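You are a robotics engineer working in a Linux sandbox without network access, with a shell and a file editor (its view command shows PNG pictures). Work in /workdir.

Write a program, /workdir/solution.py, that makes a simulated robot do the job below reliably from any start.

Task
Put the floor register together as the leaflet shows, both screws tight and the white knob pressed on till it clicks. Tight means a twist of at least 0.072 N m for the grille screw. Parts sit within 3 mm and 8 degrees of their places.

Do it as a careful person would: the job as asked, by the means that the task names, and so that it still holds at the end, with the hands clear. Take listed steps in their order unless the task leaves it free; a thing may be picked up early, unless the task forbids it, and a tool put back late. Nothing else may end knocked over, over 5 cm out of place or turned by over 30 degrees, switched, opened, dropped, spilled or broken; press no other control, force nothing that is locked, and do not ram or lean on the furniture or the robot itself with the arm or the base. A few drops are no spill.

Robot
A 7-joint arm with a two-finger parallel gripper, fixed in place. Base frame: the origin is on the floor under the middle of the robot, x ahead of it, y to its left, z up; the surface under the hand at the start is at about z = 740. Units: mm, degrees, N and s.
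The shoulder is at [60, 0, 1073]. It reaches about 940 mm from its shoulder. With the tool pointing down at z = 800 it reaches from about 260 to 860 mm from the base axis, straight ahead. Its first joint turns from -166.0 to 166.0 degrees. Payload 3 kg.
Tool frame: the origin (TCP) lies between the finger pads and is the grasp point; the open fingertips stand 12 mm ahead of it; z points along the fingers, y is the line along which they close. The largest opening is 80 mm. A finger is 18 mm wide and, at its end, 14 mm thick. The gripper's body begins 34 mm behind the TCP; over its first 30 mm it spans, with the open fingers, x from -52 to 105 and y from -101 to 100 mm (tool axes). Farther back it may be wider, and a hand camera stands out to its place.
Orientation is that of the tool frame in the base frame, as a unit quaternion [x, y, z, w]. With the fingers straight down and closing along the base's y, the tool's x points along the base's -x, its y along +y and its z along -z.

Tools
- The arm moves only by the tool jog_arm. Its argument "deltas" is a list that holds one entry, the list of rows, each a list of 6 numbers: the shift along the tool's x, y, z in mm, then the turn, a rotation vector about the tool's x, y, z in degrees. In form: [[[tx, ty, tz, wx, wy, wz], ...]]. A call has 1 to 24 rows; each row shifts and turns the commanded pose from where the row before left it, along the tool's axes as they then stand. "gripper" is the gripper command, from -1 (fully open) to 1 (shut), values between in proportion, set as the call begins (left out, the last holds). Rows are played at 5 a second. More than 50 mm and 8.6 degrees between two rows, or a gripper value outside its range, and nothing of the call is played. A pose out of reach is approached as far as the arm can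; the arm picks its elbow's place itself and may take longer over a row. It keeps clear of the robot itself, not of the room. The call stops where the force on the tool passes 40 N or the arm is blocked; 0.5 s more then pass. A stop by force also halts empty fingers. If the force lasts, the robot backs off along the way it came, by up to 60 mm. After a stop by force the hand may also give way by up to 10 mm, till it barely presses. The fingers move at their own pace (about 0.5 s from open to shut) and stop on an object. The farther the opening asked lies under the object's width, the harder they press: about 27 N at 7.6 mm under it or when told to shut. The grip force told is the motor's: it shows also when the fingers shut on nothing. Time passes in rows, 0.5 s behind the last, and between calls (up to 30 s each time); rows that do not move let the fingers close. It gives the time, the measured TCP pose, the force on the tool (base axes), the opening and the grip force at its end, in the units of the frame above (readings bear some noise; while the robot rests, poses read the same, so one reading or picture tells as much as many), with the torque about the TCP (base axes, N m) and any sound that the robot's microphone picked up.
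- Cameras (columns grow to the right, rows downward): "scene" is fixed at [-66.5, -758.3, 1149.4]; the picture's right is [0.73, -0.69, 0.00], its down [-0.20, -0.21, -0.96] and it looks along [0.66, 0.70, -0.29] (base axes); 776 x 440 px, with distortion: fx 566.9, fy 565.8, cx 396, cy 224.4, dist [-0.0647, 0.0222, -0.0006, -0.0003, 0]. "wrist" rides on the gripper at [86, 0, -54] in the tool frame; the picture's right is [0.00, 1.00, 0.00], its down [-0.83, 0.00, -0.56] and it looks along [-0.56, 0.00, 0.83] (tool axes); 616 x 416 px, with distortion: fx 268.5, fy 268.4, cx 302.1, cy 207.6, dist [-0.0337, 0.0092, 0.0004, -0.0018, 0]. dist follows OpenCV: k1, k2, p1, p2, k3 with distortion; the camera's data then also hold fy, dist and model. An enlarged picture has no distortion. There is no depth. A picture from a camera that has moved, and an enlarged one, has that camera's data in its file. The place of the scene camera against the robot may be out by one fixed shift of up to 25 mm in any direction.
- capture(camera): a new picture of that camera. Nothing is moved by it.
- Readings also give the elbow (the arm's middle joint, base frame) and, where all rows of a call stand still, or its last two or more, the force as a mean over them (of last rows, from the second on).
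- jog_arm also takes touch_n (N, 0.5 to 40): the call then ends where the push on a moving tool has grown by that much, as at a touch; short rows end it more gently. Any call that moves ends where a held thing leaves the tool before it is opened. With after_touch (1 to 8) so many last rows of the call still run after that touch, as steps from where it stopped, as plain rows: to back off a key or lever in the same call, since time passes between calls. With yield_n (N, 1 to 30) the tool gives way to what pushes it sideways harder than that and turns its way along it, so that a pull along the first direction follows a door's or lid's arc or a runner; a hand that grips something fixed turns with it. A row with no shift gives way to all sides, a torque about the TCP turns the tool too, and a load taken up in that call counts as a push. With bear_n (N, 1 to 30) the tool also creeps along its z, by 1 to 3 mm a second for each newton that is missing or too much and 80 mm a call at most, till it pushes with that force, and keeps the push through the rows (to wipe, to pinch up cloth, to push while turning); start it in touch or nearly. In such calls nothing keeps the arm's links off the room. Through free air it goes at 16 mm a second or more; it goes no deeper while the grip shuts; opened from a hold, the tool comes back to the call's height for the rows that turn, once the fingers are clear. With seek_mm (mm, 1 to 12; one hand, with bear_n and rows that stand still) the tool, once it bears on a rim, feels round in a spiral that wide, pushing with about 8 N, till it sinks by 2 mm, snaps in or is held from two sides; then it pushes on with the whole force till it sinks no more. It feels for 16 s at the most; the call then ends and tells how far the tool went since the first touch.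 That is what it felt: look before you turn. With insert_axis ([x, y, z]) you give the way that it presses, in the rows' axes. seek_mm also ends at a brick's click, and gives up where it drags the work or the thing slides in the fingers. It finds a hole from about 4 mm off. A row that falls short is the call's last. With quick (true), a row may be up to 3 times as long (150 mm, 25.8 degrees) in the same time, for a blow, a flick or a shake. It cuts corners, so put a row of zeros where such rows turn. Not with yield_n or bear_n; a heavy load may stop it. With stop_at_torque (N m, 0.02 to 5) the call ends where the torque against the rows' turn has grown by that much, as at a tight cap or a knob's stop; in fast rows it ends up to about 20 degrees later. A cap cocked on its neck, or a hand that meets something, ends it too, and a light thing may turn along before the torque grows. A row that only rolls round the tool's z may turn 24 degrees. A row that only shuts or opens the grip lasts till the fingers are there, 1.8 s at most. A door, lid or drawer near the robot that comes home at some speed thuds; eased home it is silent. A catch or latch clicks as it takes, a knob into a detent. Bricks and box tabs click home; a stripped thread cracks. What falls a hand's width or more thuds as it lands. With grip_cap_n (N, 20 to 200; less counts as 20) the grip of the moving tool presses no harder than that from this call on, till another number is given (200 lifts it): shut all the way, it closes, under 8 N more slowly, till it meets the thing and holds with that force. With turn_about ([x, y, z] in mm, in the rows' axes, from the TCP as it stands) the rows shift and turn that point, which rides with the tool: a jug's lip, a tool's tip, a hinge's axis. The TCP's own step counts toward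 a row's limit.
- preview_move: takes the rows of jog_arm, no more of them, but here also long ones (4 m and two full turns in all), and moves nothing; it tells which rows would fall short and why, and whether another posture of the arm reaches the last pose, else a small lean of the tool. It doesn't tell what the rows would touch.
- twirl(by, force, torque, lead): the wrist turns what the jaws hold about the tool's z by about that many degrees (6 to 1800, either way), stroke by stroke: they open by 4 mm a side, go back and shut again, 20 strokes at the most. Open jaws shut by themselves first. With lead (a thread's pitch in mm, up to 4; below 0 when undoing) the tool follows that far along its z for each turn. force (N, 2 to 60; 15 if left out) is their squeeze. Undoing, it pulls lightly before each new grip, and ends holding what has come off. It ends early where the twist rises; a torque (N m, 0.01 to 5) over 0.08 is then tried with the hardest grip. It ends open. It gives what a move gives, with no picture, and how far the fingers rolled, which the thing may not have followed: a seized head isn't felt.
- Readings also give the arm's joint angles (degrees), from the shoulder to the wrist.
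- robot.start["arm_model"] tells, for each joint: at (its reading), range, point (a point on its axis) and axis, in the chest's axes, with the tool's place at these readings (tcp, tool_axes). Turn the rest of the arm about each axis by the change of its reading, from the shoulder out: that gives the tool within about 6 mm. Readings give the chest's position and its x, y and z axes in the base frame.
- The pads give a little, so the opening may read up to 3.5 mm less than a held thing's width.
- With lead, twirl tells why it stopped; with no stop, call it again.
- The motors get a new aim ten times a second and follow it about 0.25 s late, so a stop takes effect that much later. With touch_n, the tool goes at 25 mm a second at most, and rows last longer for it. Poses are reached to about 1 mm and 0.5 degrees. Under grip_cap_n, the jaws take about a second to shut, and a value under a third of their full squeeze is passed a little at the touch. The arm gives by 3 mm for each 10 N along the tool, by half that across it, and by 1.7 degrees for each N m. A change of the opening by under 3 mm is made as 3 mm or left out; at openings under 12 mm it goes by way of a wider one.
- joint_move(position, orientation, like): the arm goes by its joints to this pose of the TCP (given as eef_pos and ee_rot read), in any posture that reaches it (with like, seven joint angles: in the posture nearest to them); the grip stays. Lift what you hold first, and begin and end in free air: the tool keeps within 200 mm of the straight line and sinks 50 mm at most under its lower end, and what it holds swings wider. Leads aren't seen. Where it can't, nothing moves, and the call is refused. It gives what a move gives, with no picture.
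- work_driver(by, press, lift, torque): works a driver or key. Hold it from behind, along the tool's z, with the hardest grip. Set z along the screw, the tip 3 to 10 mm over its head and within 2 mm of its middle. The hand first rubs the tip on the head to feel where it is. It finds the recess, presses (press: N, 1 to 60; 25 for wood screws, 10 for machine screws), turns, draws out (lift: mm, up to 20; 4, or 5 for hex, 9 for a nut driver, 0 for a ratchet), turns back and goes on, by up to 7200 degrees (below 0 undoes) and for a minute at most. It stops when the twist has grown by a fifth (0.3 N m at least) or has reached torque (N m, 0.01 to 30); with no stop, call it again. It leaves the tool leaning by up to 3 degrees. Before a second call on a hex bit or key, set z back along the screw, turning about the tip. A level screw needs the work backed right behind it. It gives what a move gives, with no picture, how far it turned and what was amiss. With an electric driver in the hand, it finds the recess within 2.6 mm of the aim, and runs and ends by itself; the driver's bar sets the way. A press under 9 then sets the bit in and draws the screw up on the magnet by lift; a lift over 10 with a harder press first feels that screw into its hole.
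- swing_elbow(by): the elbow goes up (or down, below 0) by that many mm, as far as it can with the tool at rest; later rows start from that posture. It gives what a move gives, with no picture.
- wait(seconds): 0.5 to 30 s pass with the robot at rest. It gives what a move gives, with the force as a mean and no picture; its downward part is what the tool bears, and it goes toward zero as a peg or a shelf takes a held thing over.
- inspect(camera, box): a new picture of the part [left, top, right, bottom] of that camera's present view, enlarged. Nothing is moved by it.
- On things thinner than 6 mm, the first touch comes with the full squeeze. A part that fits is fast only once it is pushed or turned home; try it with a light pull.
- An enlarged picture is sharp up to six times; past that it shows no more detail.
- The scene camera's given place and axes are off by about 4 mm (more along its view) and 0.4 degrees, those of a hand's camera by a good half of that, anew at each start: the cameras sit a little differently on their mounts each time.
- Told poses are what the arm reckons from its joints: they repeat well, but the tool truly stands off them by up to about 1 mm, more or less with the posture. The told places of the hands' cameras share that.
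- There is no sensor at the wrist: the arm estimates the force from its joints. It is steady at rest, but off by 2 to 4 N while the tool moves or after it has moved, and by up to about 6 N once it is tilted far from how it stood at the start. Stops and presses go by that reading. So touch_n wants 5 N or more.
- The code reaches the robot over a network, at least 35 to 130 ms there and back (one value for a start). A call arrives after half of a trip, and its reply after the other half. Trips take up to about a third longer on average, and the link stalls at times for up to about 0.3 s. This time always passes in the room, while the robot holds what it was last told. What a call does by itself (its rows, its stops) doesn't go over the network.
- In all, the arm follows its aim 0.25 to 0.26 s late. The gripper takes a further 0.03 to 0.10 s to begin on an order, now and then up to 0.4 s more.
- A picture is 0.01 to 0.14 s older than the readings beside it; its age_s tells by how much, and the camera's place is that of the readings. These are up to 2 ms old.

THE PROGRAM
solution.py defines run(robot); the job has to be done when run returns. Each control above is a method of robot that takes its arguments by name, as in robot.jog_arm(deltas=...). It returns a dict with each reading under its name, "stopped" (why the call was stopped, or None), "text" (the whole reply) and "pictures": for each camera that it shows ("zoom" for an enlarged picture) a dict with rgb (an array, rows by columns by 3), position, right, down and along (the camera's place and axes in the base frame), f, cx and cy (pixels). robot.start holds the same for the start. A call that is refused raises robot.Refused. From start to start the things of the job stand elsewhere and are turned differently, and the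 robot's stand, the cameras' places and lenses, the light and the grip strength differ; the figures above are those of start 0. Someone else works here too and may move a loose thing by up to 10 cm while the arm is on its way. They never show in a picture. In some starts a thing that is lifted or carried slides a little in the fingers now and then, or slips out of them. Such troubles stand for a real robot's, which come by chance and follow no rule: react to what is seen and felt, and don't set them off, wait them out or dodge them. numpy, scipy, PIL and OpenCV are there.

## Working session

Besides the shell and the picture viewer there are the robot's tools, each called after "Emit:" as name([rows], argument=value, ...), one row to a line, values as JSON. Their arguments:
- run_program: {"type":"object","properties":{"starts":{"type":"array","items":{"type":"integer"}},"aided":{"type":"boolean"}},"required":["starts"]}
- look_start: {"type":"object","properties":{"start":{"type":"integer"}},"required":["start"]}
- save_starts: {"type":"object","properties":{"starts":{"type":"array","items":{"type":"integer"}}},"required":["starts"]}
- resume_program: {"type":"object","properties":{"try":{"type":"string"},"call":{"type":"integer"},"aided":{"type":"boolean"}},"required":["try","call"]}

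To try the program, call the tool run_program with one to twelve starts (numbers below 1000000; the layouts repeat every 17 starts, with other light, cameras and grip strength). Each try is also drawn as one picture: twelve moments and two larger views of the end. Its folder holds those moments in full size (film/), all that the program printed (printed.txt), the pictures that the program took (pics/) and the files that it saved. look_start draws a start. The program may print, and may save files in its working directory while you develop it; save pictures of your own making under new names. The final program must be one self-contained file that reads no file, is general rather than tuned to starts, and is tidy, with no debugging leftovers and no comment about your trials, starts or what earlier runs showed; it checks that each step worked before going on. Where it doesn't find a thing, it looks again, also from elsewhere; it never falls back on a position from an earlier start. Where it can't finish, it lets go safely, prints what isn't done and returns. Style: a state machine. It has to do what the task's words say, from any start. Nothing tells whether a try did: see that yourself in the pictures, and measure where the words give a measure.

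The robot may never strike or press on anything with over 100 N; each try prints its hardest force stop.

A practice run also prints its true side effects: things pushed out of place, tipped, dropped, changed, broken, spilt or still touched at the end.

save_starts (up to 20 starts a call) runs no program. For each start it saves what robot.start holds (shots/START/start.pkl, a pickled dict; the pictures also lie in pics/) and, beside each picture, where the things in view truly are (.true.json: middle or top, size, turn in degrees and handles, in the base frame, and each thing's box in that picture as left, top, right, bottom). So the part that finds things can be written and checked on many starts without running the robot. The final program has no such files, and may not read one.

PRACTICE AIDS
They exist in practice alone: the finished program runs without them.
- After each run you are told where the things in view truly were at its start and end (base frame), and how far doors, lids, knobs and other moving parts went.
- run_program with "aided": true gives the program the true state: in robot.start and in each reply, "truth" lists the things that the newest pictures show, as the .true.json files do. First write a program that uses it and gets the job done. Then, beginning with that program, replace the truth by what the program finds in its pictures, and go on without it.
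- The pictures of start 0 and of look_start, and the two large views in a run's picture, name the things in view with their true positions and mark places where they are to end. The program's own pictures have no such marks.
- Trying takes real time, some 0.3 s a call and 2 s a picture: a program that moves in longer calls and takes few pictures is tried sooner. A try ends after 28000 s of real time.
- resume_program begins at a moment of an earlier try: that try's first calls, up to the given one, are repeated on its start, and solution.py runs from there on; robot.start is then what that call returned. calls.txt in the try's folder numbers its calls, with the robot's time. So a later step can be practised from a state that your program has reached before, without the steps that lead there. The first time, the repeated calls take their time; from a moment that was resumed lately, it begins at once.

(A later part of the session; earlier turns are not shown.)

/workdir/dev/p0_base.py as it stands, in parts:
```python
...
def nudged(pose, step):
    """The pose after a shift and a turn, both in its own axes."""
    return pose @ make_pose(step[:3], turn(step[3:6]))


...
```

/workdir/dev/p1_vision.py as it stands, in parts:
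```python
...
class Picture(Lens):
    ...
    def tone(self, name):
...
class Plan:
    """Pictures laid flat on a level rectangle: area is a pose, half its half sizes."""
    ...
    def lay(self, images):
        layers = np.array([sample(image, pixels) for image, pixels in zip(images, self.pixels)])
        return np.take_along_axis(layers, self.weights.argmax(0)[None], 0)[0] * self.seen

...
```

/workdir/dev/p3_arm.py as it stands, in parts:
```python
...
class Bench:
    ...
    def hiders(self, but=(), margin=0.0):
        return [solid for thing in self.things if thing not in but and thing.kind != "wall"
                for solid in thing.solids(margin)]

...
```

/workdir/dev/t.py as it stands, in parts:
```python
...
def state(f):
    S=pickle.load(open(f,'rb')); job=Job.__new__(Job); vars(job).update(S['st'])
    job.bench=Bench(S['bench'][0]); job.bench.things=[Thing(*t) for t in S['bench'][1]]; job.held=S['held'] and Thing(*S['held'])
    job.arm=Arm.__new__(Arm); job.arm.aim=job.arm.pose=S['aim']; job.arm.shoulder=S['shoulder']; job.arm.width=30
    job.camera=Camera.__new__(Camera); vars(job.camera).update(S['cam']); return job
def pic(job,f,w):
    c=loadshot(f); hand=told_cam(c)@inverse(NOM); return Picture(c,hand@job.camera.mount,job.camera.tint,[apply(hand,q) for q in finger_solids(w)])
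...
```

```bash
cd /workdir && cat dev/p2_parts.py dev/p3_arm.py
```

```text
# ---------------------------------------------------------------- the parts

def both_sides(tone, corners, axis):
    return (tone, corners), (tone, corners * np.where(np.arange(3) == axis, -1, 1))


RIM_HEIGHT = 56.0
FRAME = Shape(("dark", box(153, 55, (0, 55.2))), ("dark", box(173, 14, (53, 55.2))),
              sharp=lambda points: points[:, 2] > 52.5)
FRAME_WALLS = Shape(*both_sides("dark", box(153, (46, 55), (0, RIM_HEIGHT)), 1),
                    *both_sides("dark", box((145, 153), 55, (0, RIM_HEIGHT)), 0))
LOUVER = Shape(("brass", drum(1, [(-51, 3), (51, 3)], (-17, 0, 3))),
               ("pale", box((-14, 20), 44, (0, 1.5))), (None, box(8.5, 6.5, (0, 21))))
BAR = Shape(("red", box(138, 2, (0, 20))), ("red", box(8, 2, (19, 44))),
            ("red", box(3, 2, (43, 54))))
GRILLE = Shape(*both_sides("copper", box(175, (47, 69), (6, 11)), 1),
               *both_sides("copper", box((146, 175), 69, (6, 11)), 0),
               *both_sides("copper", box(31, (5, 11), (6, 11)), 1),
               *both_sides("copper", box((30, 146), 5, (6, 11)), 0),
               *both_sides("copper", box((30, 34), 47, (6, 11)), 0))
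KNOB = Shape(("pale", drum(2, [(0, 10), (15, 10), (18, 8)])))
# A screw's origin is the middle of its head; x runs toward its tip.
SCREW = Shape(("brass", drum(0, [(-2, 3.4), (-0.9, 4.3), (2, 4.3)])),
              ("brass", drum(0, [(2, 2.35), (17, 2.35), (18, 1.7)])))
# The driver's origin is the point of its axis where it is gripped; x runs toward its tip.
DRIVER_TIP = np.array([180.0, 0.0, 0.0])
DRIVER = Shape(("brass", drum(0, [(-24, 7), (-21, 12.5), (-16, 15), (-8, 16.5)])),
               ("dark", drum(0, [(-8, 16.5), (25, 16.5), (56, 13)])),
               ("brass", drum(0, [(56, 13), (76, 13.5), (81, 10)])),
               ("dark", drum(0, [(166, 2.8), (175, 2.6), (180, 0.8)])))
BLOCK = Shape(("sallow", box(45, 18, (0, 19))))
LEAFLET = Shape(("pale", np.array([[x, y, z] for x in (-210, 210)
                                   for y, z in ((0, 0), (133, 265), (193, 0))], float)))
LEAFLET_FOOT = Shape(("pale", box(210, (3, 17), 0)), ("sallow", box(210, (-20, -4), 0)))


def fingertips(width):
    """The rounded ends of both fingers, in the tool's axes."""
    side = [(8.5, -9), (8.5, 8), (7.6, 11.1), (5.6, 12.3), (3, 12.5)]
    tip = np.array([[s * x, y, z] for x, z in side for s in (1, -1)
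                    for y in (width / 2, width / 2 + 11)])
    return [tip, tip * [1, -1, 1]]


def finger_solids(width):
    """All of the fingers that can hide something from the wrist camera."""
    pad = box(9, (width / 2, width / 2 + 15), (-10, 12.5))
    shank = box(11, (width / 2, width / 2 + 27), (-36, -9))
    return [solid * [1, side, 1] for solid in (pad, shank) for side in (1, -1)]


def skin(corners, pitch):
    """Points all over the faces of a box."""
    low, high = corners.min(0), corners.max(0)
    counts = np.ceil((high - low) / pitch).astype(int) + 1
    shares = np.stack(np.meshgrid(*[np.linspace(0, 1, n) for n in counts]), -1).reshape(-1, 3)
    return low + shares[np.any((shares == 0) | (shares == 1), 1)] * (high - low)


@functools.lru_cache(maxsize=None)
def hand_skin(width):
    """Points over the fingers, the gripper's body, its plug, the camera and the wrist."""
    inner = width / 2
    finger = np.concatenate([skin(box(6, (inner, inner + 14), (9, 12.5)), 4),
                             skin(box(8.5, (inner, inner + 14), (-9, 10)), 4),
                             skin(box(10, (inner + 2, inner + 19), (-20, -9)), 6),
                             skin(box(11, (inner + 2, inner + 27), (-34, -20)), 7)])
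    return np.concatenate([finger, finger * [1, -1, 1],
                           skin(box(22, 101, (-44, -34)), 8), skin(box(32, 101, (-130, -44)), 16),
                           skin(box((-52, -32), 20, (-95, -46)), 10),
                           skin(box((68, 108), 20, (-80, -37)), 10),
                           skin(box((32, 70), 20, (-90, -55)), 14),
                           skin(box(55, 55, (-290, -130)), 28)])


# The room that each kind of thing takes, as boxes in its own axes.
BULK = {
    "frame": [box(153, 55, (0, RIM_HEIGHT)), box(173, 14, (0, RIM_HEIGHT)),
              box(115, 75, (0, 12)), box(175, 30, (0, 12))],
    "leaflet": [box(212, (-2, 120), (0, 300))],
    "wall": [box((-900, -585), (30, 200), (0, 1200))],
    "grille": [box(175, 69, (0, 11))],
    "tie bar": [box(138, 2, (0, 20)), box(8, 2, (0, 54))],
    "stand": [box(122, 20, (0, 18))],
    "driver": [box((-24, 81), 17, 17), box((81, 180), 4, 4)],
    "louver": [box(20, 51, (0, 6)), box(8, 6, (0, 21))],
    "knob": [box(10, 10, (0, 18))],
    "block": [box(46, 19, (0, 19))],
    "screw": [box((-2, 18), 4.5, 4.5)],
}
LEAFLET_LEAN = make_pose([0, 0, 0], turn([-26.7, 0, 0]))


# ---------------------------------------------------------------- arm and camera

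def way(start, goal, step, turn_step=8.0):
    """Poses from start to goal; the hand turns the way that its last joint allows."""
    swing = hand_yaw(goal) - hand_yaw(start)
    if np.linalg.norm(offset(start, goal)[3:]) < 30:
        swing = wrap(swing)
    lean = turn_vector(start[:3, :3].T @ turn_z(-swing) @ goal[:3, :3])
    shift = goal[:3, 3] - start[:3, 3]
    count = math.ceil(max(np.linalg.norm(shift) / step, math.hypot(swing, np.linalg.norm(lean))
                          * (1.4 if abs(swing) > 5 < np.linalg.norm(lean) else 1) / turn_step, 0.5))
    return [make_pose(start[:3, 3] + shift * share,
                      turn_z(swing * share) @ start[:3, :3] @ turn(lean * share))
            for share in np.arange(1, count + 1) / count]


class Arm:
    """Moves the tool. pose is where it stands, aim where it was last sent."""

    def __init__(self, robot):
        self.robot = robot
        self.take(robot.start)
        self.aim = self.pose
        chest = np.array(robot.start["chest position"], float)
        self.shoulder = chest + robot.start["arm_model"]["point"][1] @ np.array(
            robot.start["chest axes"], float)

    def take(self, reply):
        self.reply = reply
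        self.pose = make_pose(reply["eef_pos"], Rotation.from_quat(reply["ee_rot"]).as_matrix())
        self.width = float(reply["grip_width"])

    @property
    def height(self):
        return self.pose[2, 3] - TABLE

    def strain(self, pose):
        """0 for a pose that is easy to reach; above 1 for one that is likely out of reach."""
        fingers = pose[:3, 2]
        back = self.shoulder - (pose[:3, 3] - 207 * fingers)
        stretch = np.linalg.norm(back - 88 * unit(back - (back @ fingers) * fingers))
        twist = abs(hand_yaw(pose) - heading(pose[:3, 3]) - 45)
        return max(0, (stretch - 670) / 40, (300 - stretch) / 70, (twist - 130) / 34)

    def reaches(self, goal, start=None):
        poses = [self.aim] + [pose for pose in (start, goal) if pose is not None]
        path = poses[:1] + [pose for a, b in zip(poses, poses[1:]) for pose in way(a, b, 300, 50)]
        rows = [offset(a, b).tolist() for a, b in zip(path, path[1:])]
        return "every row is in reach" in self.robot.preview_move(deltas=[rows])["text"]

    def play(self, poses, **options):
        """Runs through the poses and tells why it stopped early, or None."""
        for first in range(0, len(poses), 24):
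            chunk = [self.aim] + poses[first:first + 24]
            rows = [offset(a, b).tolist() for a, b in zip(chunk, chunk[1:])]
            self.take(self.robot.jog_arm(deltas=[rows], **options))
            self.aim = chunk[-1]
            if self.reply["stopped"]:
                self.aim = self.pose
                return self.reply["stopped"]
        return None

    def rest(self, seconds=0.5):
        self.take(self.robot.wait(seconds=seconds))

    def go(self, *goals, step=40.0, **options):
        """Through free air to the goals, one after the other."""
        poses = [self.aim]
        for goal in goals:
            poses += way(poses[-1], goal, step)
        stopped = self.play(poses[1:] + poses[-1:] * 2, **options)
        if stopped:
            raise Trouble(f"the arm stopped: {stopped}")
        miss = offset(self.pose, self.aim)
        if np.linalg.norm(miss[:3]) > 5 or np.linalg.norm(miss[3:]) > 2.5:
            self.aim = self.pose
            if np.linalg.norm(miss[:3]) > 15 or np.linalg.norm(miss[3:]) > 5:
                raise Trouble("the arm did not reach its pose")

    def settle(self, goal, within=(0.7, 0.5, 0.8), tries=4, **options):
        """Goes to a near goal and corrects until the readings agree with it."""
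        self.go(goal, step=10, **options)
        for _ in range(tries):
            miss = offset(self.pose, goal)
            if np.all(np.abs(miss[:3]) < within) and np.linalg.norm(miss[3:]) < 0.4:
                break
            self.go(nudged(self.aim, miss), step=10)

    def feel(self, shift, force=8.0, step=1.5):
        """Moves by shift unless the tool meets something; tells whether it did."""
        stopped = self.play(way(self.aim, shifted(self.aim, shift), step), touch_n=force)
        if stopped and self.slipped():
            raise Trouble(f"the arm stopped: {stopped}")
        return bool(stopped)

    def slipped(self):
        return "left" in str(self.reply["stopped"]) or "slip" in str(self.reply["stopped"])

    def rise(self, height, step=12.0):
        self.go(raised(self.aim, height), step=step)

    def grip(self, width):
        self.play([self.aim] * 3, gripper=float(np.clip(1 - width / 40, -1, 1)))
        return self.width


class Camera:
    """The wrist camera. mount is its pose in the tool's axes."""

    def __init__(self, robot, arm):
        self.robot, self.arm = robot, arm
        self.shot = robot.start["pictures"]["wrist"]
        self.mount = inverse(arm.pose) @ self.told_pose(self.shot)
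        self.roll = np.eye(3)
        self.tint = (0.0, 0.0)

    @staticmethod
    def told_pose(shot):
        axes = np.stack([shot["right"], shot["down"], shot["along"]], 1)
        return make_pose(shot["position"], Rotation.from_matrix(axes).as_matrix())

    def shoot(self, points):
        """The whole view, or an enlarged part of it that holds the points."""
        if points is not None:
            lens = Lens(self.shot, self.arm.pose @ self.mount)
            pixels = np.clip(lens.project(points), 0, lens.size)
            low, high = pixels.min(0), pixels.max(0)
            size = lens.size * max(1 / 6, np.max((high - low) / lens.size))
            corner = np.clip((low + high - size) / 2, 0, lens.size - size)
            if size[0] < 0.9 * lens.size[0]:
                window = [int(v) for v in np.r_[corner, corner + size]]
                return self.robot.inspect(camera="wrist", box=window), "zoom"
        return self.robot.capture(camera="wrist"), "wrist"

    def take(self, points=None):
        self.arm.rest()
        reply, name = self.shoot(points)
        shot, hand = reply["pictures"][name], self.arm.pose
        pose = make_pose(apply(hand, self.mount[:3, 3]), self.told_pose(shot)[:3, :3] @ self.roll)
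        return Picture(shot, pose, self.tint,
                       [apply(hand, solid) for solid in finger_solids(self.arm.width)])

    def calibrate(self):
        """Finds the camera's place on the hand from the open fingertips."""
        width, mount = self.arm.width, self.mount
        picture = self.take(apply(self.arm.pose, box(14, width / 2 + 12, (-9, 17))))
        picture.pose, picture.hiders = np.eye(4), []

        def near_pads(points):
            points = apply(mount, points)
            return (np.abs(points[:, 1]) < width / 2 + 8) & (points[:, 2] > -6)

        tips = Shape(*[("dark", apply(inverse(mount), tip)) for tip in fingertips(width)],
                     sharp=near_pads)
        fit = fit_shape(tips, [picture], np.eye(4), (3, 3, 4, 0, 0, 0.3), 4, slack=0.25)
        if fit.score > 0.7:
            self.mount = mount @ inverse(fit.pose)
            self.roll = self.roll @ fit.pose[:3, :3].T
        return fit.score > 0.7

    def vantage(self, target, distance, yaw, elevation):
        """The hand's pose from which the camera looks at the target."""
        ahead = angle_between(self.mount[:3, 2], UP)
        rot = hand_down(yaw, 90 - ahead - elevation)
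        return make_pose(target - rot @ (self.mount[:3, 3] + distance * self.mount[:3, 2]), rot)


# ---------------------------------------------------------------- the bench

class Thing:
    def __init__(self, kind, pose):
        self.kind, self.pose = kind, pose

    @property
    def place(self):
        return self.pose[:3, 3]

    def boxes(self):
        pose = self.pose @ LEAFLET_LEAN if self.kind == "leaflet" else self.pose
        return [(pose, corners) for corners in BULK[self.kind]]

    def solids(self, margin=0.0):
        return [apply(pose, corners + margin * np.sign(corners - corners.mean(0)))
                for pose, corners in self.boxes()]

    def distance(self, points):
        """The least distance of the points from this thing; below zero inside it."""
        least = np.inf
        for pose, corners in self.boxes():
            beyond = np.abs(apply(inverse(pose), points) - corners.mean(0)) - np.ptp(corners, axis=0) / 2
            gaps = np.linalg.norm(np.maximum(beyond, 0), axis=-1) + np.minimum(beyond.max(-1), 0)
            least = min(least, float(np.min(gaps)))
        return least


class Bench:
    """What is known to stand on the table. pose lies under the frame, y away from the robot."""

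    def __init__(self, pose):
        self.pose = pose
        self.things = [Thing("wall", pose)]

    def at(self, x, y, z=0.0):
        return apply(self.pose, [x, y, z])

    def all(self, kind):
        return [thing for thing in self.things if thing.kind == kind]

    def add(self, kind, pose):
        self.things.append(Thing(kind, pose))
        return self.things[-1]

    def forget(self, *things):
        self.things = [thing for thing in self.things if thing not in things]

    def hiders(self, but=(), margin=0.0):
        return [solid for thing in self.things if thing not in but and thing.kind != "wall"
                for solid in thing.solids(margin)]

    def room(self, hand, width, but=(), load=()):
        """The free room round the hand and the points that it carries, 60 at most."""
        local = hand_skin(2 * math.ceil(width / 2))
        points = apply(hand, local)
        room = min(60.0, points[local[:, 2] < -15, 2].min() - TABLE)
        if len(load):
            points = np.r_[points, apply(hand, load)]
        for thing in self.things:
            near = np.linalg.norm(thing.place[:2] - hand[:2, 3]) < 420
            if thing not in but and (near or thing.kind in ("wall", "leaflet")):
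                top = max(solid[:, 2].max() for solid in thing.solids())
                low = points[points[:, 2] < top + room]
                if len(low):
                    room = min(room, thing.distance(low))
        return room
```

```bash
cd /workdir && cat dev/p4_job.py dev/p5_steps.py dev/p9_run.py
```

```text
# ---------------------------------------------------------------- finding and handling things

class Sought(NamedTuple):
    """How a kind of thing is sought in pictures of the table."""
    shape: Shape
    level: float
    lift: float
    yaws: range
    apart: float
    least: float


SOUGHT = {
    "grille": Sought(GRILLE, 11, 0, range(0, 180, 2), 120, 0.35),
    "tie bar": Sought(BAR, 22, 5, range(0, 180, 2), 140, 0.25),
    "driver": Sought(DRIVER, 16, 15.5, range(0, 360, 4), 80, 0.22),
    "louver": Sought(LOUVER, 2, 0, range(0, 360, 6), 50, 0.14),
    "knob": Sought(KNOB, 12, 0, range(1), 30, 0.25),
    "block": Sought(BLOCK, 15, 0, range(0, 180, 6), 60, 0.18),
}
FLAT = (8, 8, 0, 0, 0, 8)
TIP_REACH = 12.5


class Hands:
    """Looking, moving, picking up and putting down; the job's steps build on these."""

    def __init__(self, robot):
        self.robot = robot
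        self.arm = Arm(robot)
        self.camera = Camera(robot, self.arm)
        self.bench = None
        self.calibrated = False
        self.held = None

    # -- moving

    def load(self):
        """Points over the held thing, in the tool's axes."""
        if self.held is None:
            return ()
        return apply(self.held.pose, np.concatenate([skin(b, 10) for b in BULK[self.held.kind]]))

    def travel(self, goal, width=None):
        """Up, across and down to the goal, at the lowest level with room to spare."""
        arm, load = self.arm, self.load()
        start, opening = arm.aim, max(arm.width, width or 0)
        best, most = None, -np.inf
        for level in (0, 110, 150, 200, 270, 350, 430):
            ends = [raised(pose, max(0, TABLE + level - pose[2, 3])) for pose in (start, goal)]
            rooms = [self.bench.room(pose, opening, load=load)
                     for pose in ends[:1] + way(*ends, 40, 15)]
            spare = min(rooms) - (20 if level else min(20, rooms[0] - 1, rooms[-1] - 1))
            if min(rooms) > 3 and spare > most:
                best, most = ends, spare
            if most >= 0:
                break
        if best is None:
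            raise Trouble("no free way for the hand")
        options = {} if width is None else {"gripper": 1 - width / 40}
        arm.go(*best, goal, step=40 if self.held is None else 28, **options)

    def cheapest(self, offers, width, but=(), least_room=1.5):
        """Of (cost, pose, ...) offers, the one that best joins low cost, room and easy reach."""
        best, least = None, np.inf
        for offer in sorted(offers, key=lambda offer: offer[0]):
            strain = self.arm.strain(offer[1])
            cost = offer[0] + 6 * strain ** 2
            if strain < 1.15 and cost < least:
                room = self.bench.room(offer[1], width, but)
                cost += 0.06 * max(0, 12 - room) ** 2
                if room >= least_room and cost < least:
                    best, least = (cost,) + offer[1:], cost
        return best

    # -- looking

    def view(self, target, distance, yaw=None, elevation=80, span=None, width=None):
        """A picture of the target, from about that side; span enlarges to that half size."""
        yaw = heading(target) if yaw is None else yaw
        offers = [(abs(aside) / 20 + lower / 8 + (farther - 1) * 8,
                   self.camera.vantage(target, distance * farther, yaw + aside, elevation - lower))
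                  for aside in (0, 20, -20, 45, -45, 90, -90, 180)
                  for lower in (0, 10, 20) for farther in (1, 1.3, 1.7)]
        offers = [offer for offer in offers if self.arm.strain(offer[1]) < 0.8]
        best = self.cheapest(offers, max(self.arm.width, width or 0), least_room=20)
        if best is None:
            raise Trouble("no place to look from")
        self.travel(best[1], width)
        if span is None:
            return self.camera.take()
        lens = self.arm.pose @ self.camera.mount
        return self.camera.take(target + box(span, 0.6 * span, 0) @ lens[:3, :3].T)

    def close_up(self, shape, pose, margin):
        """A picture of a shape from where the hand stands."""
        around = box(*[(low - margin, high + margin) for low, high
                       in zip(shape.corners.min(0), shape.corners.max(0))])
        return self.camera.take(apply(pose, around))

    def survey(self, again=False):
        """Pictures of the whole table, and in them every loose thing but the screws."""
        bench = self.bench
        spots = [(-300, -120), (-420, 120), (0, 0), (400, 120), (300, -120)] if again else [
            (-370, -30), (0, 20), (370, -30)]
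        if apply(inverse(bench.pose), self.arm.pose[:3, 3])[0] > 0:
            spots.reverse()
        pictures = [self.view(bench.at(*spot), 400 if again else 440,
                              yaw_of(bench.pose) + (110 if again else 90), 85, width=4)
                    for spot in spots]
        wanted = self.wanted()
        bench.forget(*[thing for thing in bench.things if thing.kind in wanted])
        self.find_leaflet(pictures)
        for kind, count in wanted.items():
            self.find(kind, count, pictures)

    def wanted(self):
        raise NotImplementedError

    def find_leaflet(self, pictures):
        bench = self.bench
        known = bench.all("leaflet")
        plan = Plan(pictures, nudged(bench.pose, [0, 210, 0, 0, 0, 0]), (480, 135), 3,
                    bench.hiders(known))
        fits = [fit_shape(LEAFLET, pictures, pose, (40, 15, 0, 0, 0, 5), 40, slack=2)
                for pose, _ in plan.search(LEAFLET_FOOT, range(-36, 37, 1), 14, 50, 5, 0.03)]
        best = max(fits, key=lambda fit: fit.score, default=None)
        if best and best.score > 0.35:
            bench.forget(*known)
            bench.add("leaflet", best.pose)
        elif not known:
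            raise Trouble("the leaflet is not in sight")

    def find(self, kind, count, pictures):
        sought, bench = SOUGHT[kind], self.bench
        hiders = bench.hiders([t for t in bench.things if t.kind in ("stand", "screw")], 1)
        plan = Plan(pictures, nudged(bench.pose, [-10, 10, sought.level, 0, 0, 0]), (565, 285), 2,
                    hiders)
        for pose, _ in plan.search(sought.shape, sought.yaws, 7, sought.apart, 2 * count + 1,
                                   sought.least):
            fit = fit_shape(sought.shape, pictures, raised(pose, sought.lift), FLAT, 8, hiders, 1.2)
            fresh = all(np.linalg.norm(thing.place - fit.pose[:3, 3]) > 35
                        for thing in bench.all(kind))
            if fresh and fit.score > 0.45 and len(bench.all(kind)) < count:
                bench.add(kind, fit.pose)

    def need(self, kind):
        """The known things of a kind; looks for them, twice if need be, where there is none."""
        for again in (False, True):
            if not self.bench.all(kind):
                self.survey(again)
        if not self.bench.all(kind):
            raise Trouble(f"no {kind} in sight")
        return self.bench.all(kind)

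    def refit(self, thing, shape, pictures, spread=FLAT, reach=8, least=0.55):
        """Corrects a thing's pose from nearer pictures; forgets it if it is no longer there."""
        hiders = self.bench.hiders([thing] + self.bench.all("stand") + self.bench.all("louver"))
        fit = fit_shape(shape, pictures, thing.pose, spread, reach, hiders)
        if fit.score < least:
            self.bench.forget(thing)
            raise Trouble(f"the {thing.kind} is not where it was")
        thing.pose = fit.pose

    def check_hold(self, shape, picture, spread, reach=6, least=0.5):
        """Measures how the held thing sits in the fingers."""
        hand = self.arm.pose
        fit = fit_shape(shape, [picture], hand @ self.held.pose, spread, reach)
        if fit.score < least:
            raise Trouble(f"the {self.held.kind} does not sit in the fingers as it should")
        self.held.pose = inverse(hand) @ fit.pose

    # -- picking up and putting down

    def take_hold(self, thing, grasp, widths):
        """From above the grasp: down, shut, and check that the opening lies within widths."""
        arm = self.arm
        above = arm.aim[2, 3] - grasp[2, 3]
        arm.go(raised(grasp, above), step=15)
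        if arm.feel(-(above - 3) * UP, 10, step=5):
            arm.rise(30)
            self.bench.forget(thing)
            raise Trouble(f"something is in the way of the {thing.kind}")
        arm.settle(grasp, (1.0, 0.8, 0.8), 2, touch_n=12)
        self.shut_on(thing, widths)

    def shut_on(self, thing, widths):
        arm = self.arm
        opening = arm.width
        self.bench.forget(thing)
        if not widths[0] < arm.grip(0) < widths[1]:
            arm.grip(opening)
            arm.rise(60)
            raise Trouble(f"the fingers missed the {thing.kind}")
        self.held = Thing(thing.kind, inverse(arm.pose) @ thing.pose)
        self.widths = widths

    def centre_hold(self):
        """The jaws have squared and centred the held thing's flat sides."""
        rot = self.held.pose[:3, :3]
        self.held.pose = make_pose(self.held.pose[:3, 3] * [1, 0, 1],
                                   turn_onto(rot[:, 1], [0, np.sign(rot[1, 1]), 0]) @ rot)

    def hand_for(self, pose):
        """The hand's pose that brings the held thing to this pose."""
        return pose @ inverse(self.held.pose)

    def let_go(self, width, height):
        self.arm.grip(width)
        self.held = None
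        self.arm.rise(min(height, 15), step=5)
        self.arm.rise(height - min(height, 15), step=25)


# ---------------------------------------------------------------- the job

SLOTS = [-126.0 + 42 * k for k in range(7)]
LEDGE, BAR_LEVEL, GRILLE_LEVEL = 12.0, 19.0, 50.0


class Job(Hands):
    """A state machine: each step does one thing, checks it and names the next step."""

    def __init__(self, robot):
        super().__init__(robot)
        self.frame = None
        self.empty_slots = list(SLOTS)
        self.done = set()

    def wanted(self):
        counts = {"grille": 1, "tie bar": 1, "driver": 1, "louver": len(self.empty_slots),
                  "knob": 1, "block": 1}
        return {kind: 0 if kind in self.done else count for kind, count in counts.items()}

    def in_frame(self, x, z):
        return nudged(self.frame, [x, 0, z, 0, 0, 0])

    # -- the frame

    def find_frame(self):
        arm, camera = self.arm, self.camera
        arm.go(raised(arm.aim, max(0, 400 - arm.height)), gripper=-1.0)
        for azimuth in (0, 40, -40, 80, -80):
            area = flat_pose(*(turn_z(azimuth) @ [500, 0, 0])[:2], azimuth)
            arm.go(camera.vantage(area[:3, 3], 560, azimuth, 85))
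            picture = camera.take()
            plan = Plan([picture], raised(area, 50), (380, 600), 3)
            for pose, _ in plan.search(FRAME_WALLS, range(0, 180, 3), 14, 80, 3, 0.2):
                fit = fit_shape(FRAME, [picture], pose, FLAT, 12, slack=2)
                if fit.score > 0.7 and self.measure_frame(fit.pose, picture):
                    return self.look_round
        raise Trouble("the frame is not in sight")

    def measure_frame(self, pose, overview):
        arm, camera = self.arm, self.camera
        if pose[:2, 1] @ pose[:2, 3] < 0:
            pose = nudged(pose, [0, 0, 0, 0, 0, 180])
        wood = overview.project(apply(pose, skin(box(450, (-250, 100), 0), 15)))
        camera.tint = [float(np.median(sample(hue, wood[overview.shows(wood)])))
                       for hue in overview.hues()]
        above = camera.vantage(apply(pose, [0, 0, RIM_HEIGHT]), 300, yaw_of(pose) + 90, 88)
        for x, y in ((0, 0), (-380, -150), (380, -150), (-300, -250), (300, -250)):
            if not self.calibrated:
                arm.go(shifted(above, pose[:3, :3] @ [x, y, 0]))
                self.calibrated = camera.calibrate()
        arm.go(above)
        picture = self.close_up(FRAME, pose, 12)
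        fit = fit_shape(FRAME, [picture], pose, FLAT, 8, slack=0.8)
        if fit.score < 0.65:
            return False
        self.bench = Bench(fit.pose)
        self.frame = max((fit.pose, nudged(fit.pose, [0, 0, 0, 0, 0, 180])),
                         key=lambda frame: self.post_glint(picture, frame))
        self.bench.add("frame", self.frame)
        return True

    @staticmethod
    def post_glint(picture, frame):
        """How bright the posts' tops are, were the frame to face this way."""
        tops = [[x - 17 + side + across, y, 27.5] for x in SLOTS for side in (-6.8, 6.8)
                for y in (-48.5, 48.5) for across in (-0.7, 0, 0.7)]
        return -sample(picture.tone("dark"), picture.project(apply(frame, tops))).mean()

    def look_round(self):
        self.survey()
        if any(len(self.bench.all(kind)) < count for kind, count in self.wanted().items()):
            self.survey(again=True)
        for bar in self.bench.all("tie bar"):
            self.bench.add("stand", raised(bar.pose, TABLE - bar.place[2]))
        return self.fit_louver

    # -- louvers

    def plan_louver(self, louver):
        """(cost, grasp, slot): a grip across the fork that also reaches an empty slot."""
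        offers = []
        for side in (0, 180):
            for tilt in (0, -10, 8):
                hold = make_pose([0, 0, 18], hand_down(side, tilt))
                strain, _, slot = min((self.arm.strain(self.in_frame(x, LEDGE) @ hold), x, x)
                                      for x in self.empty_slots)
                if strain < 1.15:
                    offers.append((abs(tilt) / 4 + 6 * strain ** 2, louver.pose @ hold, slot))
        return self.cheapest(offers, 32, [louver])

    def fit_louver(self):
        if not self.empty_slots:
            return self.fit_bar
        plans = [(self.plan_louver(louver), louver) for louver in self.need("louver")]
        plans = [(plan, louver) for plan, louver in plans if plan]
        if not plans:
            self.bench.forget(*self.bench.all("louver"))
            raise Trouble("no louver can be gripped")
        (_, grasp, slot), louver = max(plans, key=lambda pair: self.arm.strain(
            self.in_frame(0, LEDGE) @ inverse(pair[1].pose) @ pair[0][1]) - 0.02 * pair[0][0])
        hold = inverse(louver.pose) @ grasp
        self.travel(raised(grasp, 65), width=32)
        self.refit(louver, LOUVER, [self.close_up(LOUVER, louver.pose, 12)])
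        self.take_hold(louver, louver.pose @ hold, (9, 14))
        self.centre_hold()
        self.arm.rise(25)
        self.seat_louver(slot)
        self.empty_slots.remove(slot)
        return self.fit_louver

    def refit_frame(self, picture, hiders):
        """The frame as this posture of the arm sees it; only its sides are seen well."""
        fit = fit_shape(FRAME, [picture], self.frame, (0, 2, 0, 0, 0, 0.2), 3, hiders)
        return fit.pose if fit.score > 0.4 else self.frame

    def seat_louver(self, slot):
        arm = self.arm
        self.travel(self.hand_for(self.in_frame(slot, RIM_HEIGHT + 25)))
        for _ in range(4):
            arm.go(self.hand_for(self.in_frame(slot, RIM_HEIGHT + 7)), step=10)
            picture = self.camera.take(apply(self.in_frame(slot, RIM_HEIGHT), box(40, 66, (0, 15))))
            self.check_hold(LOUVER, picture, (3, 0.5, 3, 0.3, 10, 0.5))
            frame = self.refit_frame(picture, LOUVER.placed(arm.pose @ self.held.pose))
            seat = nudged(frame, [slot, 0, LEDGE, 0, 0, 0])
            arm.settle(self.hand_for(raised(seat, RIM_HEIGHT - LEDGE + 3)), (1.5, 0.4, 1.5))
            if not arm.feel(-(RIM_HEIGHT - LEDGE - 3) * UP, 10, step=3):
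                arm.feel(-9 * UP)
            if (arm.pose @ self.held.pose)[2, 3] < seat[2, 3] + 1.8:
                break
        else:
            raise Trouble("the louver does not go down into its notches")
        self.let_go(26, 60)
        fit = fit_shape(LOUVER, [self.close_up(LOUVER, seat, 10)], seat, (4, 1, 0, 0, 0, 4), 5)
        miss = offset(seat, fit.pose)
        if fit.score < 0.35 or abs(miss[0]) > 3.5 or abs(miss[5]) > 3:
            raise Trouble("the louver does not lie in its notches")

    # -- tie bar

    def fit_bar(self):
        arm, bench = self.arm, self.bench
        bar = self.need("tie bar")[0]
        facing = heading(bar.place)
        side = facing + wrap(yaw_of(bar.pose) + 90 - facing, 180)
        pictures = [self.view(apply(bar.pose, BAR.middle), 250, side, 55, span=160)]
        self.refit(bar, BAR, pictures, (8, 8, 0, 0, 0, 8))
        offers = []
        for end in (0, 180):
            for tilt in (0, -10):
                hold = make_pose([0, 0, 37], hand_down(end, tilt))
                strain = min(arm.strain(self.bar_seat(way) @ hold) for way in (0, 180))
                offers.append((abs(tilt) / 4 + 6 * strain ** 2, bar.pose @ hold, hold))
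        plan = self.cheapest(offers, 26, [bar])
        if plan is None:
            raise Trouble("the tie bar cannot be gripped")
        _, grasp, hold = plan
        self.travel(raised(grasp, 60), width=26)
        pictures.append(self.camera.take(apply(bar.pose, box(100, 25, (0, 54)))))
        self.refit(bar, BAR, pictures, (3, 3, 1.5, 3, 0.5, 2), 4)
        bench.forget(*bench.all("stand"))
        bench.add("stand", raised(bar.pose, TABLE - bar.place[2]))
        self.take_hold(bar, bar.pose @ hold, (1.5, 6))
        self.centre_hold()
        arm.rise(25, step=4)
        self.seat_bar(min((0, 180), key=lambda way: arm.strain(self.hand_for(self.bar_seat(way)))))
        self.done.add("tie bar")
        return self.clear_screws

    def bar_seat(self, way, frame=None):
        return nudged(self.frame if frame is None else frame, [0, 0, BAR_LEVEL, 0, 0, way])

    def seat_bar(self, way):
        arm = self.arm
        self.travel(self.hand_for(raised(self.bar_seat(way), 60)))
        for along in (0, 1.5, -1.5, 3, -3):
            arm.go(self.hand_for(raised(self.bar_seat(way), 22)), step=8)
            picture = self.camera.take()
            self.check_hold(BAR, picture, (0, 0.5, 0, 0.3, 0, 1))
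            frame = self.refit_frame(picture, [])
            seat = nudged(self.bar_seat(way, frame), [along, 0, 0, 0, 0, 0])
            arm.settle(self.hand_for(raised(seat, 17)), (0.6, 0.5, 1.5))
            arm.feel(-20 * UP, 10)
            if (arm.pose @ self.held.pose)[2, 3] < seat[2, 3] + 1.8:
                break
        else:
            raise Trouble("the tie bar does not go down onto the pins")
        self.let_go(24, 60)
        picture = self.view(apply(seat, BAR.middle), 230, yaw_of(self.bench.pose) + 90, 72, span=160)
        fit = fit_shape(BAR, [picture], seat, (4, 0.5, 4, 0, 2, 0), 5)
        print('bar', offset(seat, fit.pose).round(2), fit.score)

    def clear_screws(self):
        return None


def run(robot):
    job = Job(robot)
    step = job.find_frame
    while step:
        step = step()
```

```bash
cd /workdir && cat dev/build.py dev/debug.py dev/t.py dev/ed.py dev/mont.py; ls runs
```

```text
"""build.py final | dev [statefile [experiment.py]]"""
import glob,sys,base64
src=''.join(open(f).read() for f in sorted(glob.glob('/workdir/dev/p[0-9]_*.py')))
if sys.argv[1]=='dev':
    res=base64.b64encode(open(sys.argv[2],'rb').read()).decode() if len(sys.argv)>2 else ''
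    src+='\nSTEP_NAMES="find_frame look_round fit_louver fit_bar clear_screws fit_grille fit_screw run_in_screw tighten_screws fit_knob finish".split()\nRESUME=%r\nFRESH={}\n'%res+open('/workdir/dev/debug.py').read()
    if len(sys.argv)>3: src+='\n'+open(sys.argv[3]).read()
open('/workdir/solution.py','w').write(src); compile(src,'s','exec'); print(len(src.split('\n')),'lines')


# ======== dev only
import pickle, base64, time, sys, traceback
np.set_printoptions(precision=2, suppress=True, linewidth=200)
DBG = dict(n=0, calls=0, t=0, truth={}, pics=0)
class Spy:
    def __init__(s, r): s.r = r; s.start = r.start; s.Refused = r.Refused
    def __getattr__(s, name):
        f = getattr(s.r, name)
        def call(**kw):
            r = f(**kw); DBG['calls'] += 1; DBG['t'] = r.get('time_s', DBG['t'])
            if name in ('capture', 'inspect'): DBG['pics'] += 1
            if r.get('truth'): DBG['truth'] = r['truth']
            if r.get('stopped') or r.get('heard') or name in ('twirl', 'work_driver'):
                log('   ', name, {k: v for k, v in kw.items() if k != 'deltas'}, '->', r.get('stopped'), r.get('heard') or '', np.array(r['eef_pos']), 'F', np.array(r['ft_force']), 'w', r['grip_width'], r['text'].split('\n')[0][:200] if name != 'jog_arm' else '')
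            return r
        return call
LOG = open('log.txt', 'w')
def log(*a):
    print(f"[{DBG['calls']} {DBG['t']:.0f}s]", *a, file=LOG, flush=True)
_print = print
def print(*a, **k):
    if 'file' in k: return _print(*a, **k)
    _print(*a); log('PRINT', *a)
_fit = fit_shape
def fit_shape(shape, pictures, guess, spread, reach, hiders=(), slack=0.4):
    f = _fit(shape, pictures, guess, spread, reach, hiders, slack)
    name = next((k for k, v in globals().items() if v is shape), '?'); who = sys._getframe(1).f_code.co_name
    if who in QUIET: return f
    DBG['n'] += 1
    log(f"  fit#{DBG['n']} {name} {who} d", offset(guess, f.pose), f'score {f.score:.2f} n {f.count} at', f.pose[:3, 3], f'{yaw_of(f.pose):.1f}')
    if who not in ('find', 'find_leaflet', '<listcomp>'):
        ims = []
        for p in pictures:
            im = np.clip(np.exp(p.logs) - 6, 0, 255); im = (255 * (im / 255) ** 0.7).astype(np.uint8)[:, :, ::-1].copy()
            for tone, pts, px, n in shape.outline(p, f.pose, list(hiders)):
                for q in px: im[int(round(q[1])), int(round(q[0]))] = (0, 255, 0)
            ims.append(im[::-1, ::-1])
        if len({i.shape for i in ims}) == 1: cv2.imwrite(f"fit{DBG['n']:03d}_{name}.jpg", np.hstack(ims), [1, 92])
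    return f
QUIET = ('try_screw',)
_settle = Arm.settle
def settle(s, goal, *a, **k):
    c = DBG['calls']; _settle(s, goal, *a, **k); log('   settle', DBG['calls'] - c, 'miss', offset(s.pose, goal), 'aim', offset(s.pose, s.aim)[:3], 'j', np.array(s.reply['joint angles']).round())
Arm.settle = settle
_feel = Arm.feel
def feel(s, shift, *a, **k):
    r = _feel(s, shift, *a, **k); log('   feel', np.array(shift), r, 'h', round(s.height, 2), 'aim', offset(s.pose, s.aim)[:3], 'F', s.reply['ft_force']); return r
Arm.feel = feel
_grip = Arm.grip
def grip(s, w):
    r = _grip(s, w); log('   grip', w, '->', r, s.reply['finger_force']); return r
Arm.grip = grip
_check = Hands.check_hold
def check_hold(s, *a, **k):
    _check(s, *a, **k); log('   held', s.held.kind, s.held.pose[:3, 3], 'x', s.held.pose[:3, 0] * 57.3, 'y', s.held.pose[:3, 1] * 57.3)
Hands.check_hold = check_hold
_survey = Hands.survey
def survey(s, again=False):
    _survey(s, again); log('SURVEY', again, [(t.kind, *apply(inverse(s.bench.pose), t.place)[:2].round().astype(int).tolist(), round(wrap(yaw_of(t.pose) - yaw_of(s.bench.pose)))) for t in s.bench.things[2:]])
Hands.survey = survey
def snapshot(job, name):
    cam = {k: v for k, v in vars(job.camera).items() if k not in ('robot', 'arm')}
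    cam['shot'] = {k: (v if k != 'rgb' else v.shape) for k, v in cam['shot'].items()}
    st = {k: v for k, v in vars(job).items() if k not in ('robot', 'arm', 'camera', 'bench', 'held')}
    bench = job.bench and (job.bench.pose, [(t.kind, t.pose) for t in job.bench.things])
    held = job.held and (job.held.kind, job.held.pose)
    pickle.dump(dict(step=name, cam=cam, st=st, bench=bench, held=held, aim=job.arm.aim, shoulder=job.arm.shoulder, calls=DBG['calls']), open(f"state{DBG['calls']}.pkl", 'wb'))
def wrap_step(name):
    f = getattr(Job, name)
    def step(job):
        log('STEP', name); snapshot(job, name)
        try: return f(job)
        except Trouble as e: log('TROUBLE', name, e); raise
    step.__name__ = name; setattr(Job, name, step)
for _n in STEP_NAMES:
    if hasattr(Job, _n): wrap_step(_n)
_run = run
def restore(robot, S):
    job = Job.__new__(Job); job.robot = robot
    job.arm = Arm.__new__(Arm); job.arm.robot = robot; job.arm.take(robot.start); job.arm.aim = S['aim']; job.arm.shoulder = S['shoulder']
    job.camera = Camera.__new__(Camera); vars(job.camera).update(S['cam'], robot=robot, arm=job.arm); job.camera.shot['rgb'] = np.zeros(job.camera.shot['rgb'], np.uint8)
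    vars(job).update(FRESH); vars(job).update(S['st'])
    job.bench = Bench(S['bench'][0]); job.bench.things = [Thing(*t) for t in S['bench'][1]]; job.held = S['held'] and Thing(*S['held'])
    DBG['calls'] = S['calls']
    return job
def run(robot):
    robot = Spy(robot); t0 = time.time()
    try:
        if RESUME:
            S = pickle.loads(base64.b64decode(RESUME)); job = restore(robot, S)
            if 'experiment' in globals(): experiment(job)
            else: job.work(getattr(job, S['step']))
        else: _run(robot)
    except Exception:
        log(traceback.format_exc()); _print(traceback.format_exc()[-900:])
    _print(f"calls {DBG['calls']} pics {DBG['pics']} sim {DBG['t']:.0f}s real {time.time() - t0:.0f}s cpu {time.process_time():.0f}s")
"""offline harness"""
import pickle,glob,json,os,sys,time
import numpy as np
np.set_printoptions(precision=2,suppress=True,linewidth=170)
for _f in sorted(glob.glob('/workdir/dev/p[0-9]_*.py')): exec(compile(open(_f).read(),_f,'exec'))
def told_cam(c): return make_pose(c['position'],Rotation.from_matrix(np.stack([c['right'],c['down'],c['along']],1)).as_matrix())
def data(s):
    d=pickle.load(open(f'/workdir/runs/019_start{s}/data.pkl','rb'))
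    for l in d['log']:
        l['shot']=dict(l['cam'],rgb=cv2.imdecode(l['jpg'],1)); l['hand']=make_pose(l['eef'],Rotation.from_quat(l['rot']).as_matrix())
    return d
def loadshot(f):
    c=json.load(open(f.replace('.png','.json'))); c['rgb']=cv2.imread(f)[:,:,::-1].copy(); return c
def draw(pic,rgb,shape,pose,im=None,col=(0,255,0),sc=1,hiders=()):
    if im is None: im=cv2.resize(rgb[:,:,::-1],None,fx=sc,fy=sc,interpolation=cv2.INTER_CUBIC)
    for tone,pts,px,n in shape.outline(pic,pose,list(hiders)):
        for p in (px+.5)*sc-.5: im[int(round(p[1])),int(round(p[0]))]=col
    return im
def sheet(ims,cols,f='/workdir/tmp/a.png',sc=1,flip=True):
    h=max(i.shape[0] for i in ims);w=max(i.shape[1] for i in ims)
    M=np.zeros(((len(ims)+cols-1)//cols*h,cols*w,3),np.uint8)
    for k,i in enumerate(ims): M[k//cols*h:k//cols*h+i.shape[0],k%cols*w:k%cols*w+i.shape[1]]=i[::-1,::-1] if flip else i
    cv2.imwrite(f,M if sc==1 else cv2.resize(M,None,fx=sc,fy=sc,interpolation=cv2.INTER_AREA))
def fp(p): return np.r_[p[:3,3],yaw_of(p)]
def calibrate(shot,mount,width):
    tips=Shape(*[('dark',apply(inverse(mount),t)) for t in fingertips(width)],sharp=lambda p:(lambda q:(abs(q[:,1])<width/2+8)&(q[:,2]>-6))(apply(mount,p)))
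    p=Picture(shot,np.eye(4)); f=fit_shape(tips,[p],np.eye(4),(3,3,4,0,0,.3),3,slack=.25)
    return mount@inverse(f.pose),f,p,tips
def prep(s):
    d=data(s); L=d['log']; M0=inverse(L[0]['hand'])@told_cam(L[0]['cam'])
    l=[l for l in L if l['tag']=='tile'][0]; M,f,_,_=calibrate(l['shot'],M0,l['width'])
    F=[t for t in d['truth'] if t['name']=='register frame'][0]; F0=flat_pose(*F['centre'][:2],F['yaw'])
    for l in L: l['pic']=Picture(l['shot'],l['hand']@M,hiders=[apply(l['hand'],c) for c in finger_solids(l['width'])])
    p=L[1]['pic']; g=apply(F0,np.stack(np.meshgrid(np.arange(-450,450,10.),np.arange(-250,100,10.),[0]),-1).reshape(-1,3)); px=p.project(g); px=px[p.shows(px)]
    tint=[float(np.median(sample(h,px))) for h in p.hues()]
    for l in L: l['pic'].tint=tint
    d['F']=F0; d['M']=M; d['tag']=lambda t:[l for l in L if l['tag']==t]; d['T']=lambda n:[t for t in d['truth'] if t['name']==n]
    return d
NOM=make_pose([86,0,-54],np.array([[0,1,0],[-.8273,0,-.5618],[-.5618,0,.8273]]).T)
def state(f):
    S=pickle.load(open(f,'rb')); job=Job.__new__(Job); vars(job).update(S['st'])
    job.bench=Bench(S['bench'][0]); job.bench.things=[Thing(*t) for t in S['bench'][1]]; job.held=S['held'] and Thing(*S['held'])
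    job.arm=Arm.__new__(Arm); job.arm.aim=job.arm.pose=S['aim']; job.arm.shoulder=S['shoulder']; job.arm.width=30
    job.camera=Camera.__new__(Camera); vars(job.camera).update(S['cam']); return job
def pic(job,f,w):
    c=loadshot(f); hand=told_cam(c)@inverse(NOM); return Picture(c,hand@job.camera.mount,job.camera.tint,[apply(hand,q) for q in finger_solids(w)])
def show(job): print([(t.kind,*apply(inverse(job.bench.pose),t.place)[:2].round().astype(int).tolist(),round(wrap(yaw_of(t.pose)-yaw_of(job.bench.pose)))) for t in job.bench.things[2:]])
_fit=fit_shape
def verbose():
    global fit_shape
    def fit_shape(shape,pictures,guess,*a,**k):
        f=_fit(shape,pictures,guess,*a,**k); print('  fit',next((k for k,v in globals().items() if v is shape),'?'),offset(guess,f.pose),round(f.score,2),f.count,fp(f.pose)); return f
import glob
def rep(old,new,count=1):
    hits=[f for f in sorted(glob.glob('/workdir/dev/p[0-9]_*.py'))+['/workdir/dev/debug.py'] if old in open(f).read()]
    assert len(hits)==1,(len(hits),old[:80])
    s=open(hits[0]).read(); assert count==0 or s.count(old)==count,(s.count(old),old[:80])
    open(hits[0],'w').write(s.replace(old,new))
def between(start,end,new):
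    hits=[f for f in sorted(glob.glob('/workdir/dev/p[0-9]_*.py')) if start in open(f).read()]
    assert len(hits)==1,(len(hits),start)
    s=open(hits[0]).read(); i=s.index(start); j=s.index(end,i+1) if end else len(s)
    open(hits[0],'w').write(s[:i]+new+s[j:])
import sys,cv2,numpy as np
# usage: mont.py out cols scale rot files...
out,cols,sc,rot=sys.argv[1],int(sys.argv[2]),float(sys.argv[3]),int(sys.argv[4])
ims=[]
for f in sys.argv[5:]:
    im=cv2.imread(f)
    if rot: im=im[::-1,::-1].copy()
    im=cv2.resize(im,None,fx=sc,fy=sc,interpolation=cv2.INTER_AREA if sc<1 else cv2.INTER_CUBIC)
    cv2.putText(im,'/'.join(f.split('/')[-3:]).replace('/pics','')[-28:],(3,12),0,0.42,(255,0,255),1)
    ims.append(im)
h=max(i.shape[0] for i in ims);w=max(i.shape[1] for i in ims)
rows=(len(ims)+cols-1)//cols
M=np.zeros((rows*h,cols*w,3),np.uint8)
for k,i in enumerate(ims): M[k//cols*h:k//cols*h+i.shape[0],k%cols*w:k%cols*w+i.shape[1]]=i
cv2.imwrite(out,M)
002_start1
003_start0
004_start0
005_start0
006_start0
007_start0
008_start0
009_start0
010_start0
011_start0
012_start0
013_start0
014_start0
015_start0
016_start0
017_start0
018_start0
019_start1
019_start11
019_start14
019_start3
019_start5
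019_start9
020_start1
021_start1
```

View /workdir/start0/pics/000_scene.png

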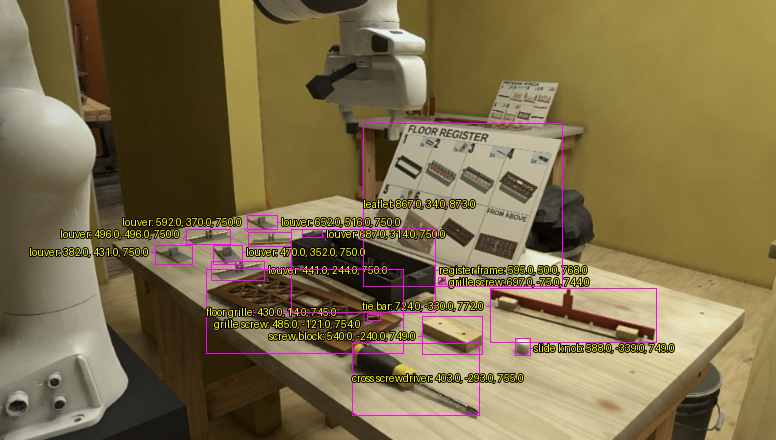

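```bash
cd /workdir && ls runs/021_start1 runs/021_start1/pics shots | head -80; cat runs/021_start1/log.txt | tail -30; python3 dev/mont.py tmp/a.png 3 1 1 $(ls runs/021_start1/pics/*wrist.png | tail -3)
```

```text
runs/021_start1:
calls.txt
film
film.png
fit001_FRAME.jpg
fit002_?.jpg
fit003_?.jpg
fit004_FRAME.jpg
log.txt
pics
printed.txt
solution.py
state0.pkl
state13.pkl

runs/021_start1/pics:
000_scene.json
000_scene.png
000_wrist.json
000_wrist.png
004_wrist.json
004_wrist.png
008_zoom.json
008_zoom.png
012_zoom.json
012_zoom.png
015_zoom.json
015_zoom.png
019_wrist.json
019_wrist.png
023_wrist.json
023_wrist.png
026_wrist.json
026_wrist.png

shots:
0
1
10
11
12
13
14
15
16
2
3
4
5
6
7
8
9
[7 8s]   fit#2 ? calibrate d [ 0.11  2.88  4.04  0.    0.   -0.15] score 0.22 n 107 at [0.11 2.88 4.04] -0.1
[10 12s]   fit#3 ? calibrate d [-0.4   1.28 -1.4   0.    0.   -0.12] score 0.81 n 113 at [-0.4   1.28 -1.4 ] -0.1
[13 17s]   fit#4 FRAME measure_frame d [-0.46 -0.47  0.    0.    0.   -0.15] score 0.74 n 442 at [543.8   51.21 740.  ] -90.0
[13 17s] STEP look_round
[22 30s]   fit#5 LEAFLET find_leaflet d [ 38.33 -14.97   0.     0.     0.     6.39] score 0.19 n 221 at [843.83  96.9  740.  ] -83.6
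[22 30s]   fit#6 LEAFLET find_leaflet d [-68.99 -69.38   0.     0.     0.    -4.5 ] score 0.25 n 324 at [789.42   9.22 740.  ] -94.5
[22 30s]   fit#7 LEAFLET find_leaflet d [-4.31 -7.91  0.    0.    0.    0.48] score 0.13 n 231 at [850.89  49.55 740.  ] -89.5
[22 30s] TROUBLE look_round the leaflet is not in sight
[22 30s] Traceback (most recent call last):
  File "solution.py", line 1240, in run
    else: _run(robot)
          ~~~~^^^^^^^
  File "solution.py", line 1141, in run
    step = step()
  File "solution.py", line 1219, in step
    try: return f(job)
                ~^^^^^
  File "solution.py", line 1011, in look_round
    self.survey()
    ~~~~~~~~~~~^^
  File "solution.py", line 1206, in survey
    _survey(s, again); log('SURVEY', again, [(t.kind, *apply(inverse(s.bench.pose), t.place)[:2].round().astype(int).tolist(), round(wrap(yaw_of(t.pose) - yaw_of(s.bench.pose)))) for t in s.bench.things[2:]])
    ~~~~~~~^^^^^^^^^^
  File "solution.py", line 840, in survey
    self.find_leaflet(pictures)
    ~~~~~~~~~~~~~~~~~^^^^^^^^^^
  File "solution.py", line 859, in find_leaflet
    raise Trouble("the leaflet is not in sight")
<run_path>.Trouble: the leaflet is not in sight
```

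View /workdir/tmp/a.png

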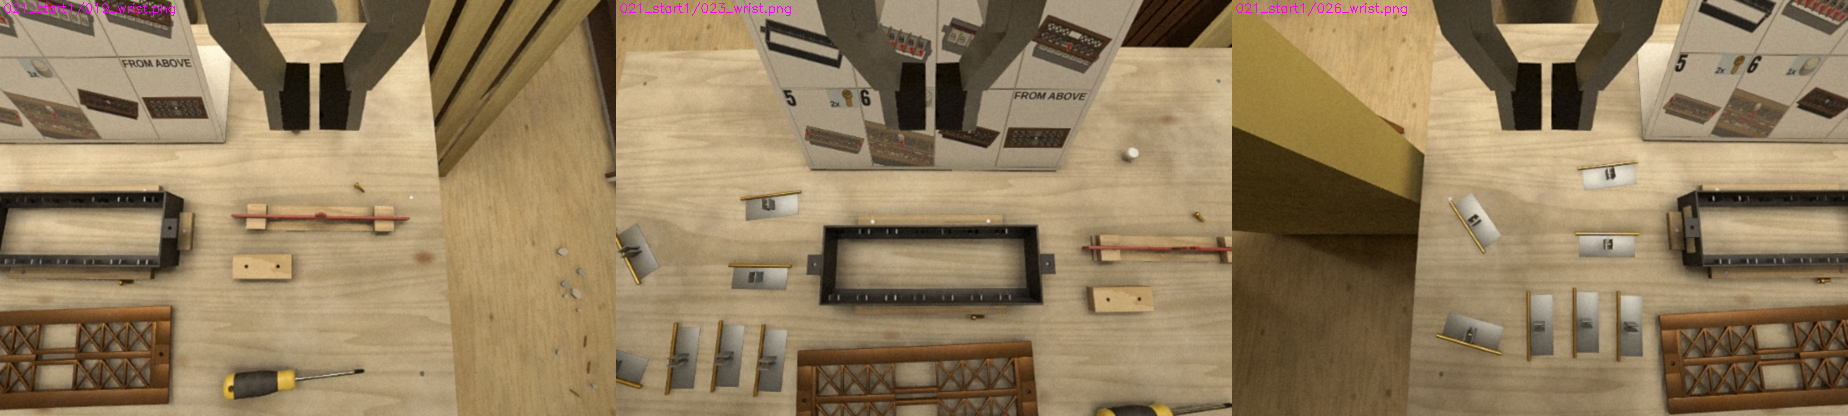

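```bash
cd /workdir && cat > tmp/l.py <<'E'
exec(open('/workdir/dev/t.py').read())
job=state('runs/021_start1/state13.pkl'); P=[pic(job,f,4) for f in sorted(glob.glob('runs/021_start1/pics/*wrist.png'))[-3:]]
bench=job.bench
plan = Plan(P, nudged(bench.pose, [0, 210, 0, 0, 0, 0]), (480, 135), 3, bench.hiders())
t=plan.lay([p.tone('pale') for p in P])
rgb=np.dstack([plan.lay([np.exp(p.logs[...,k]) for p in P]) for k in (2,1,0)])
im=np.vstack([rgb[::-1],np.dstack([np.clip(t[::-1]*300+80,0,255)]*3)]).astype(np.uint8)
cv2.imwrite('tmp/a.png',cv2.resize(im,None,fx=4,fy=4,interpolation=cv2.INTER_NEAREST))
E
python3 tmp/l.py
```

```text
(no output)
```

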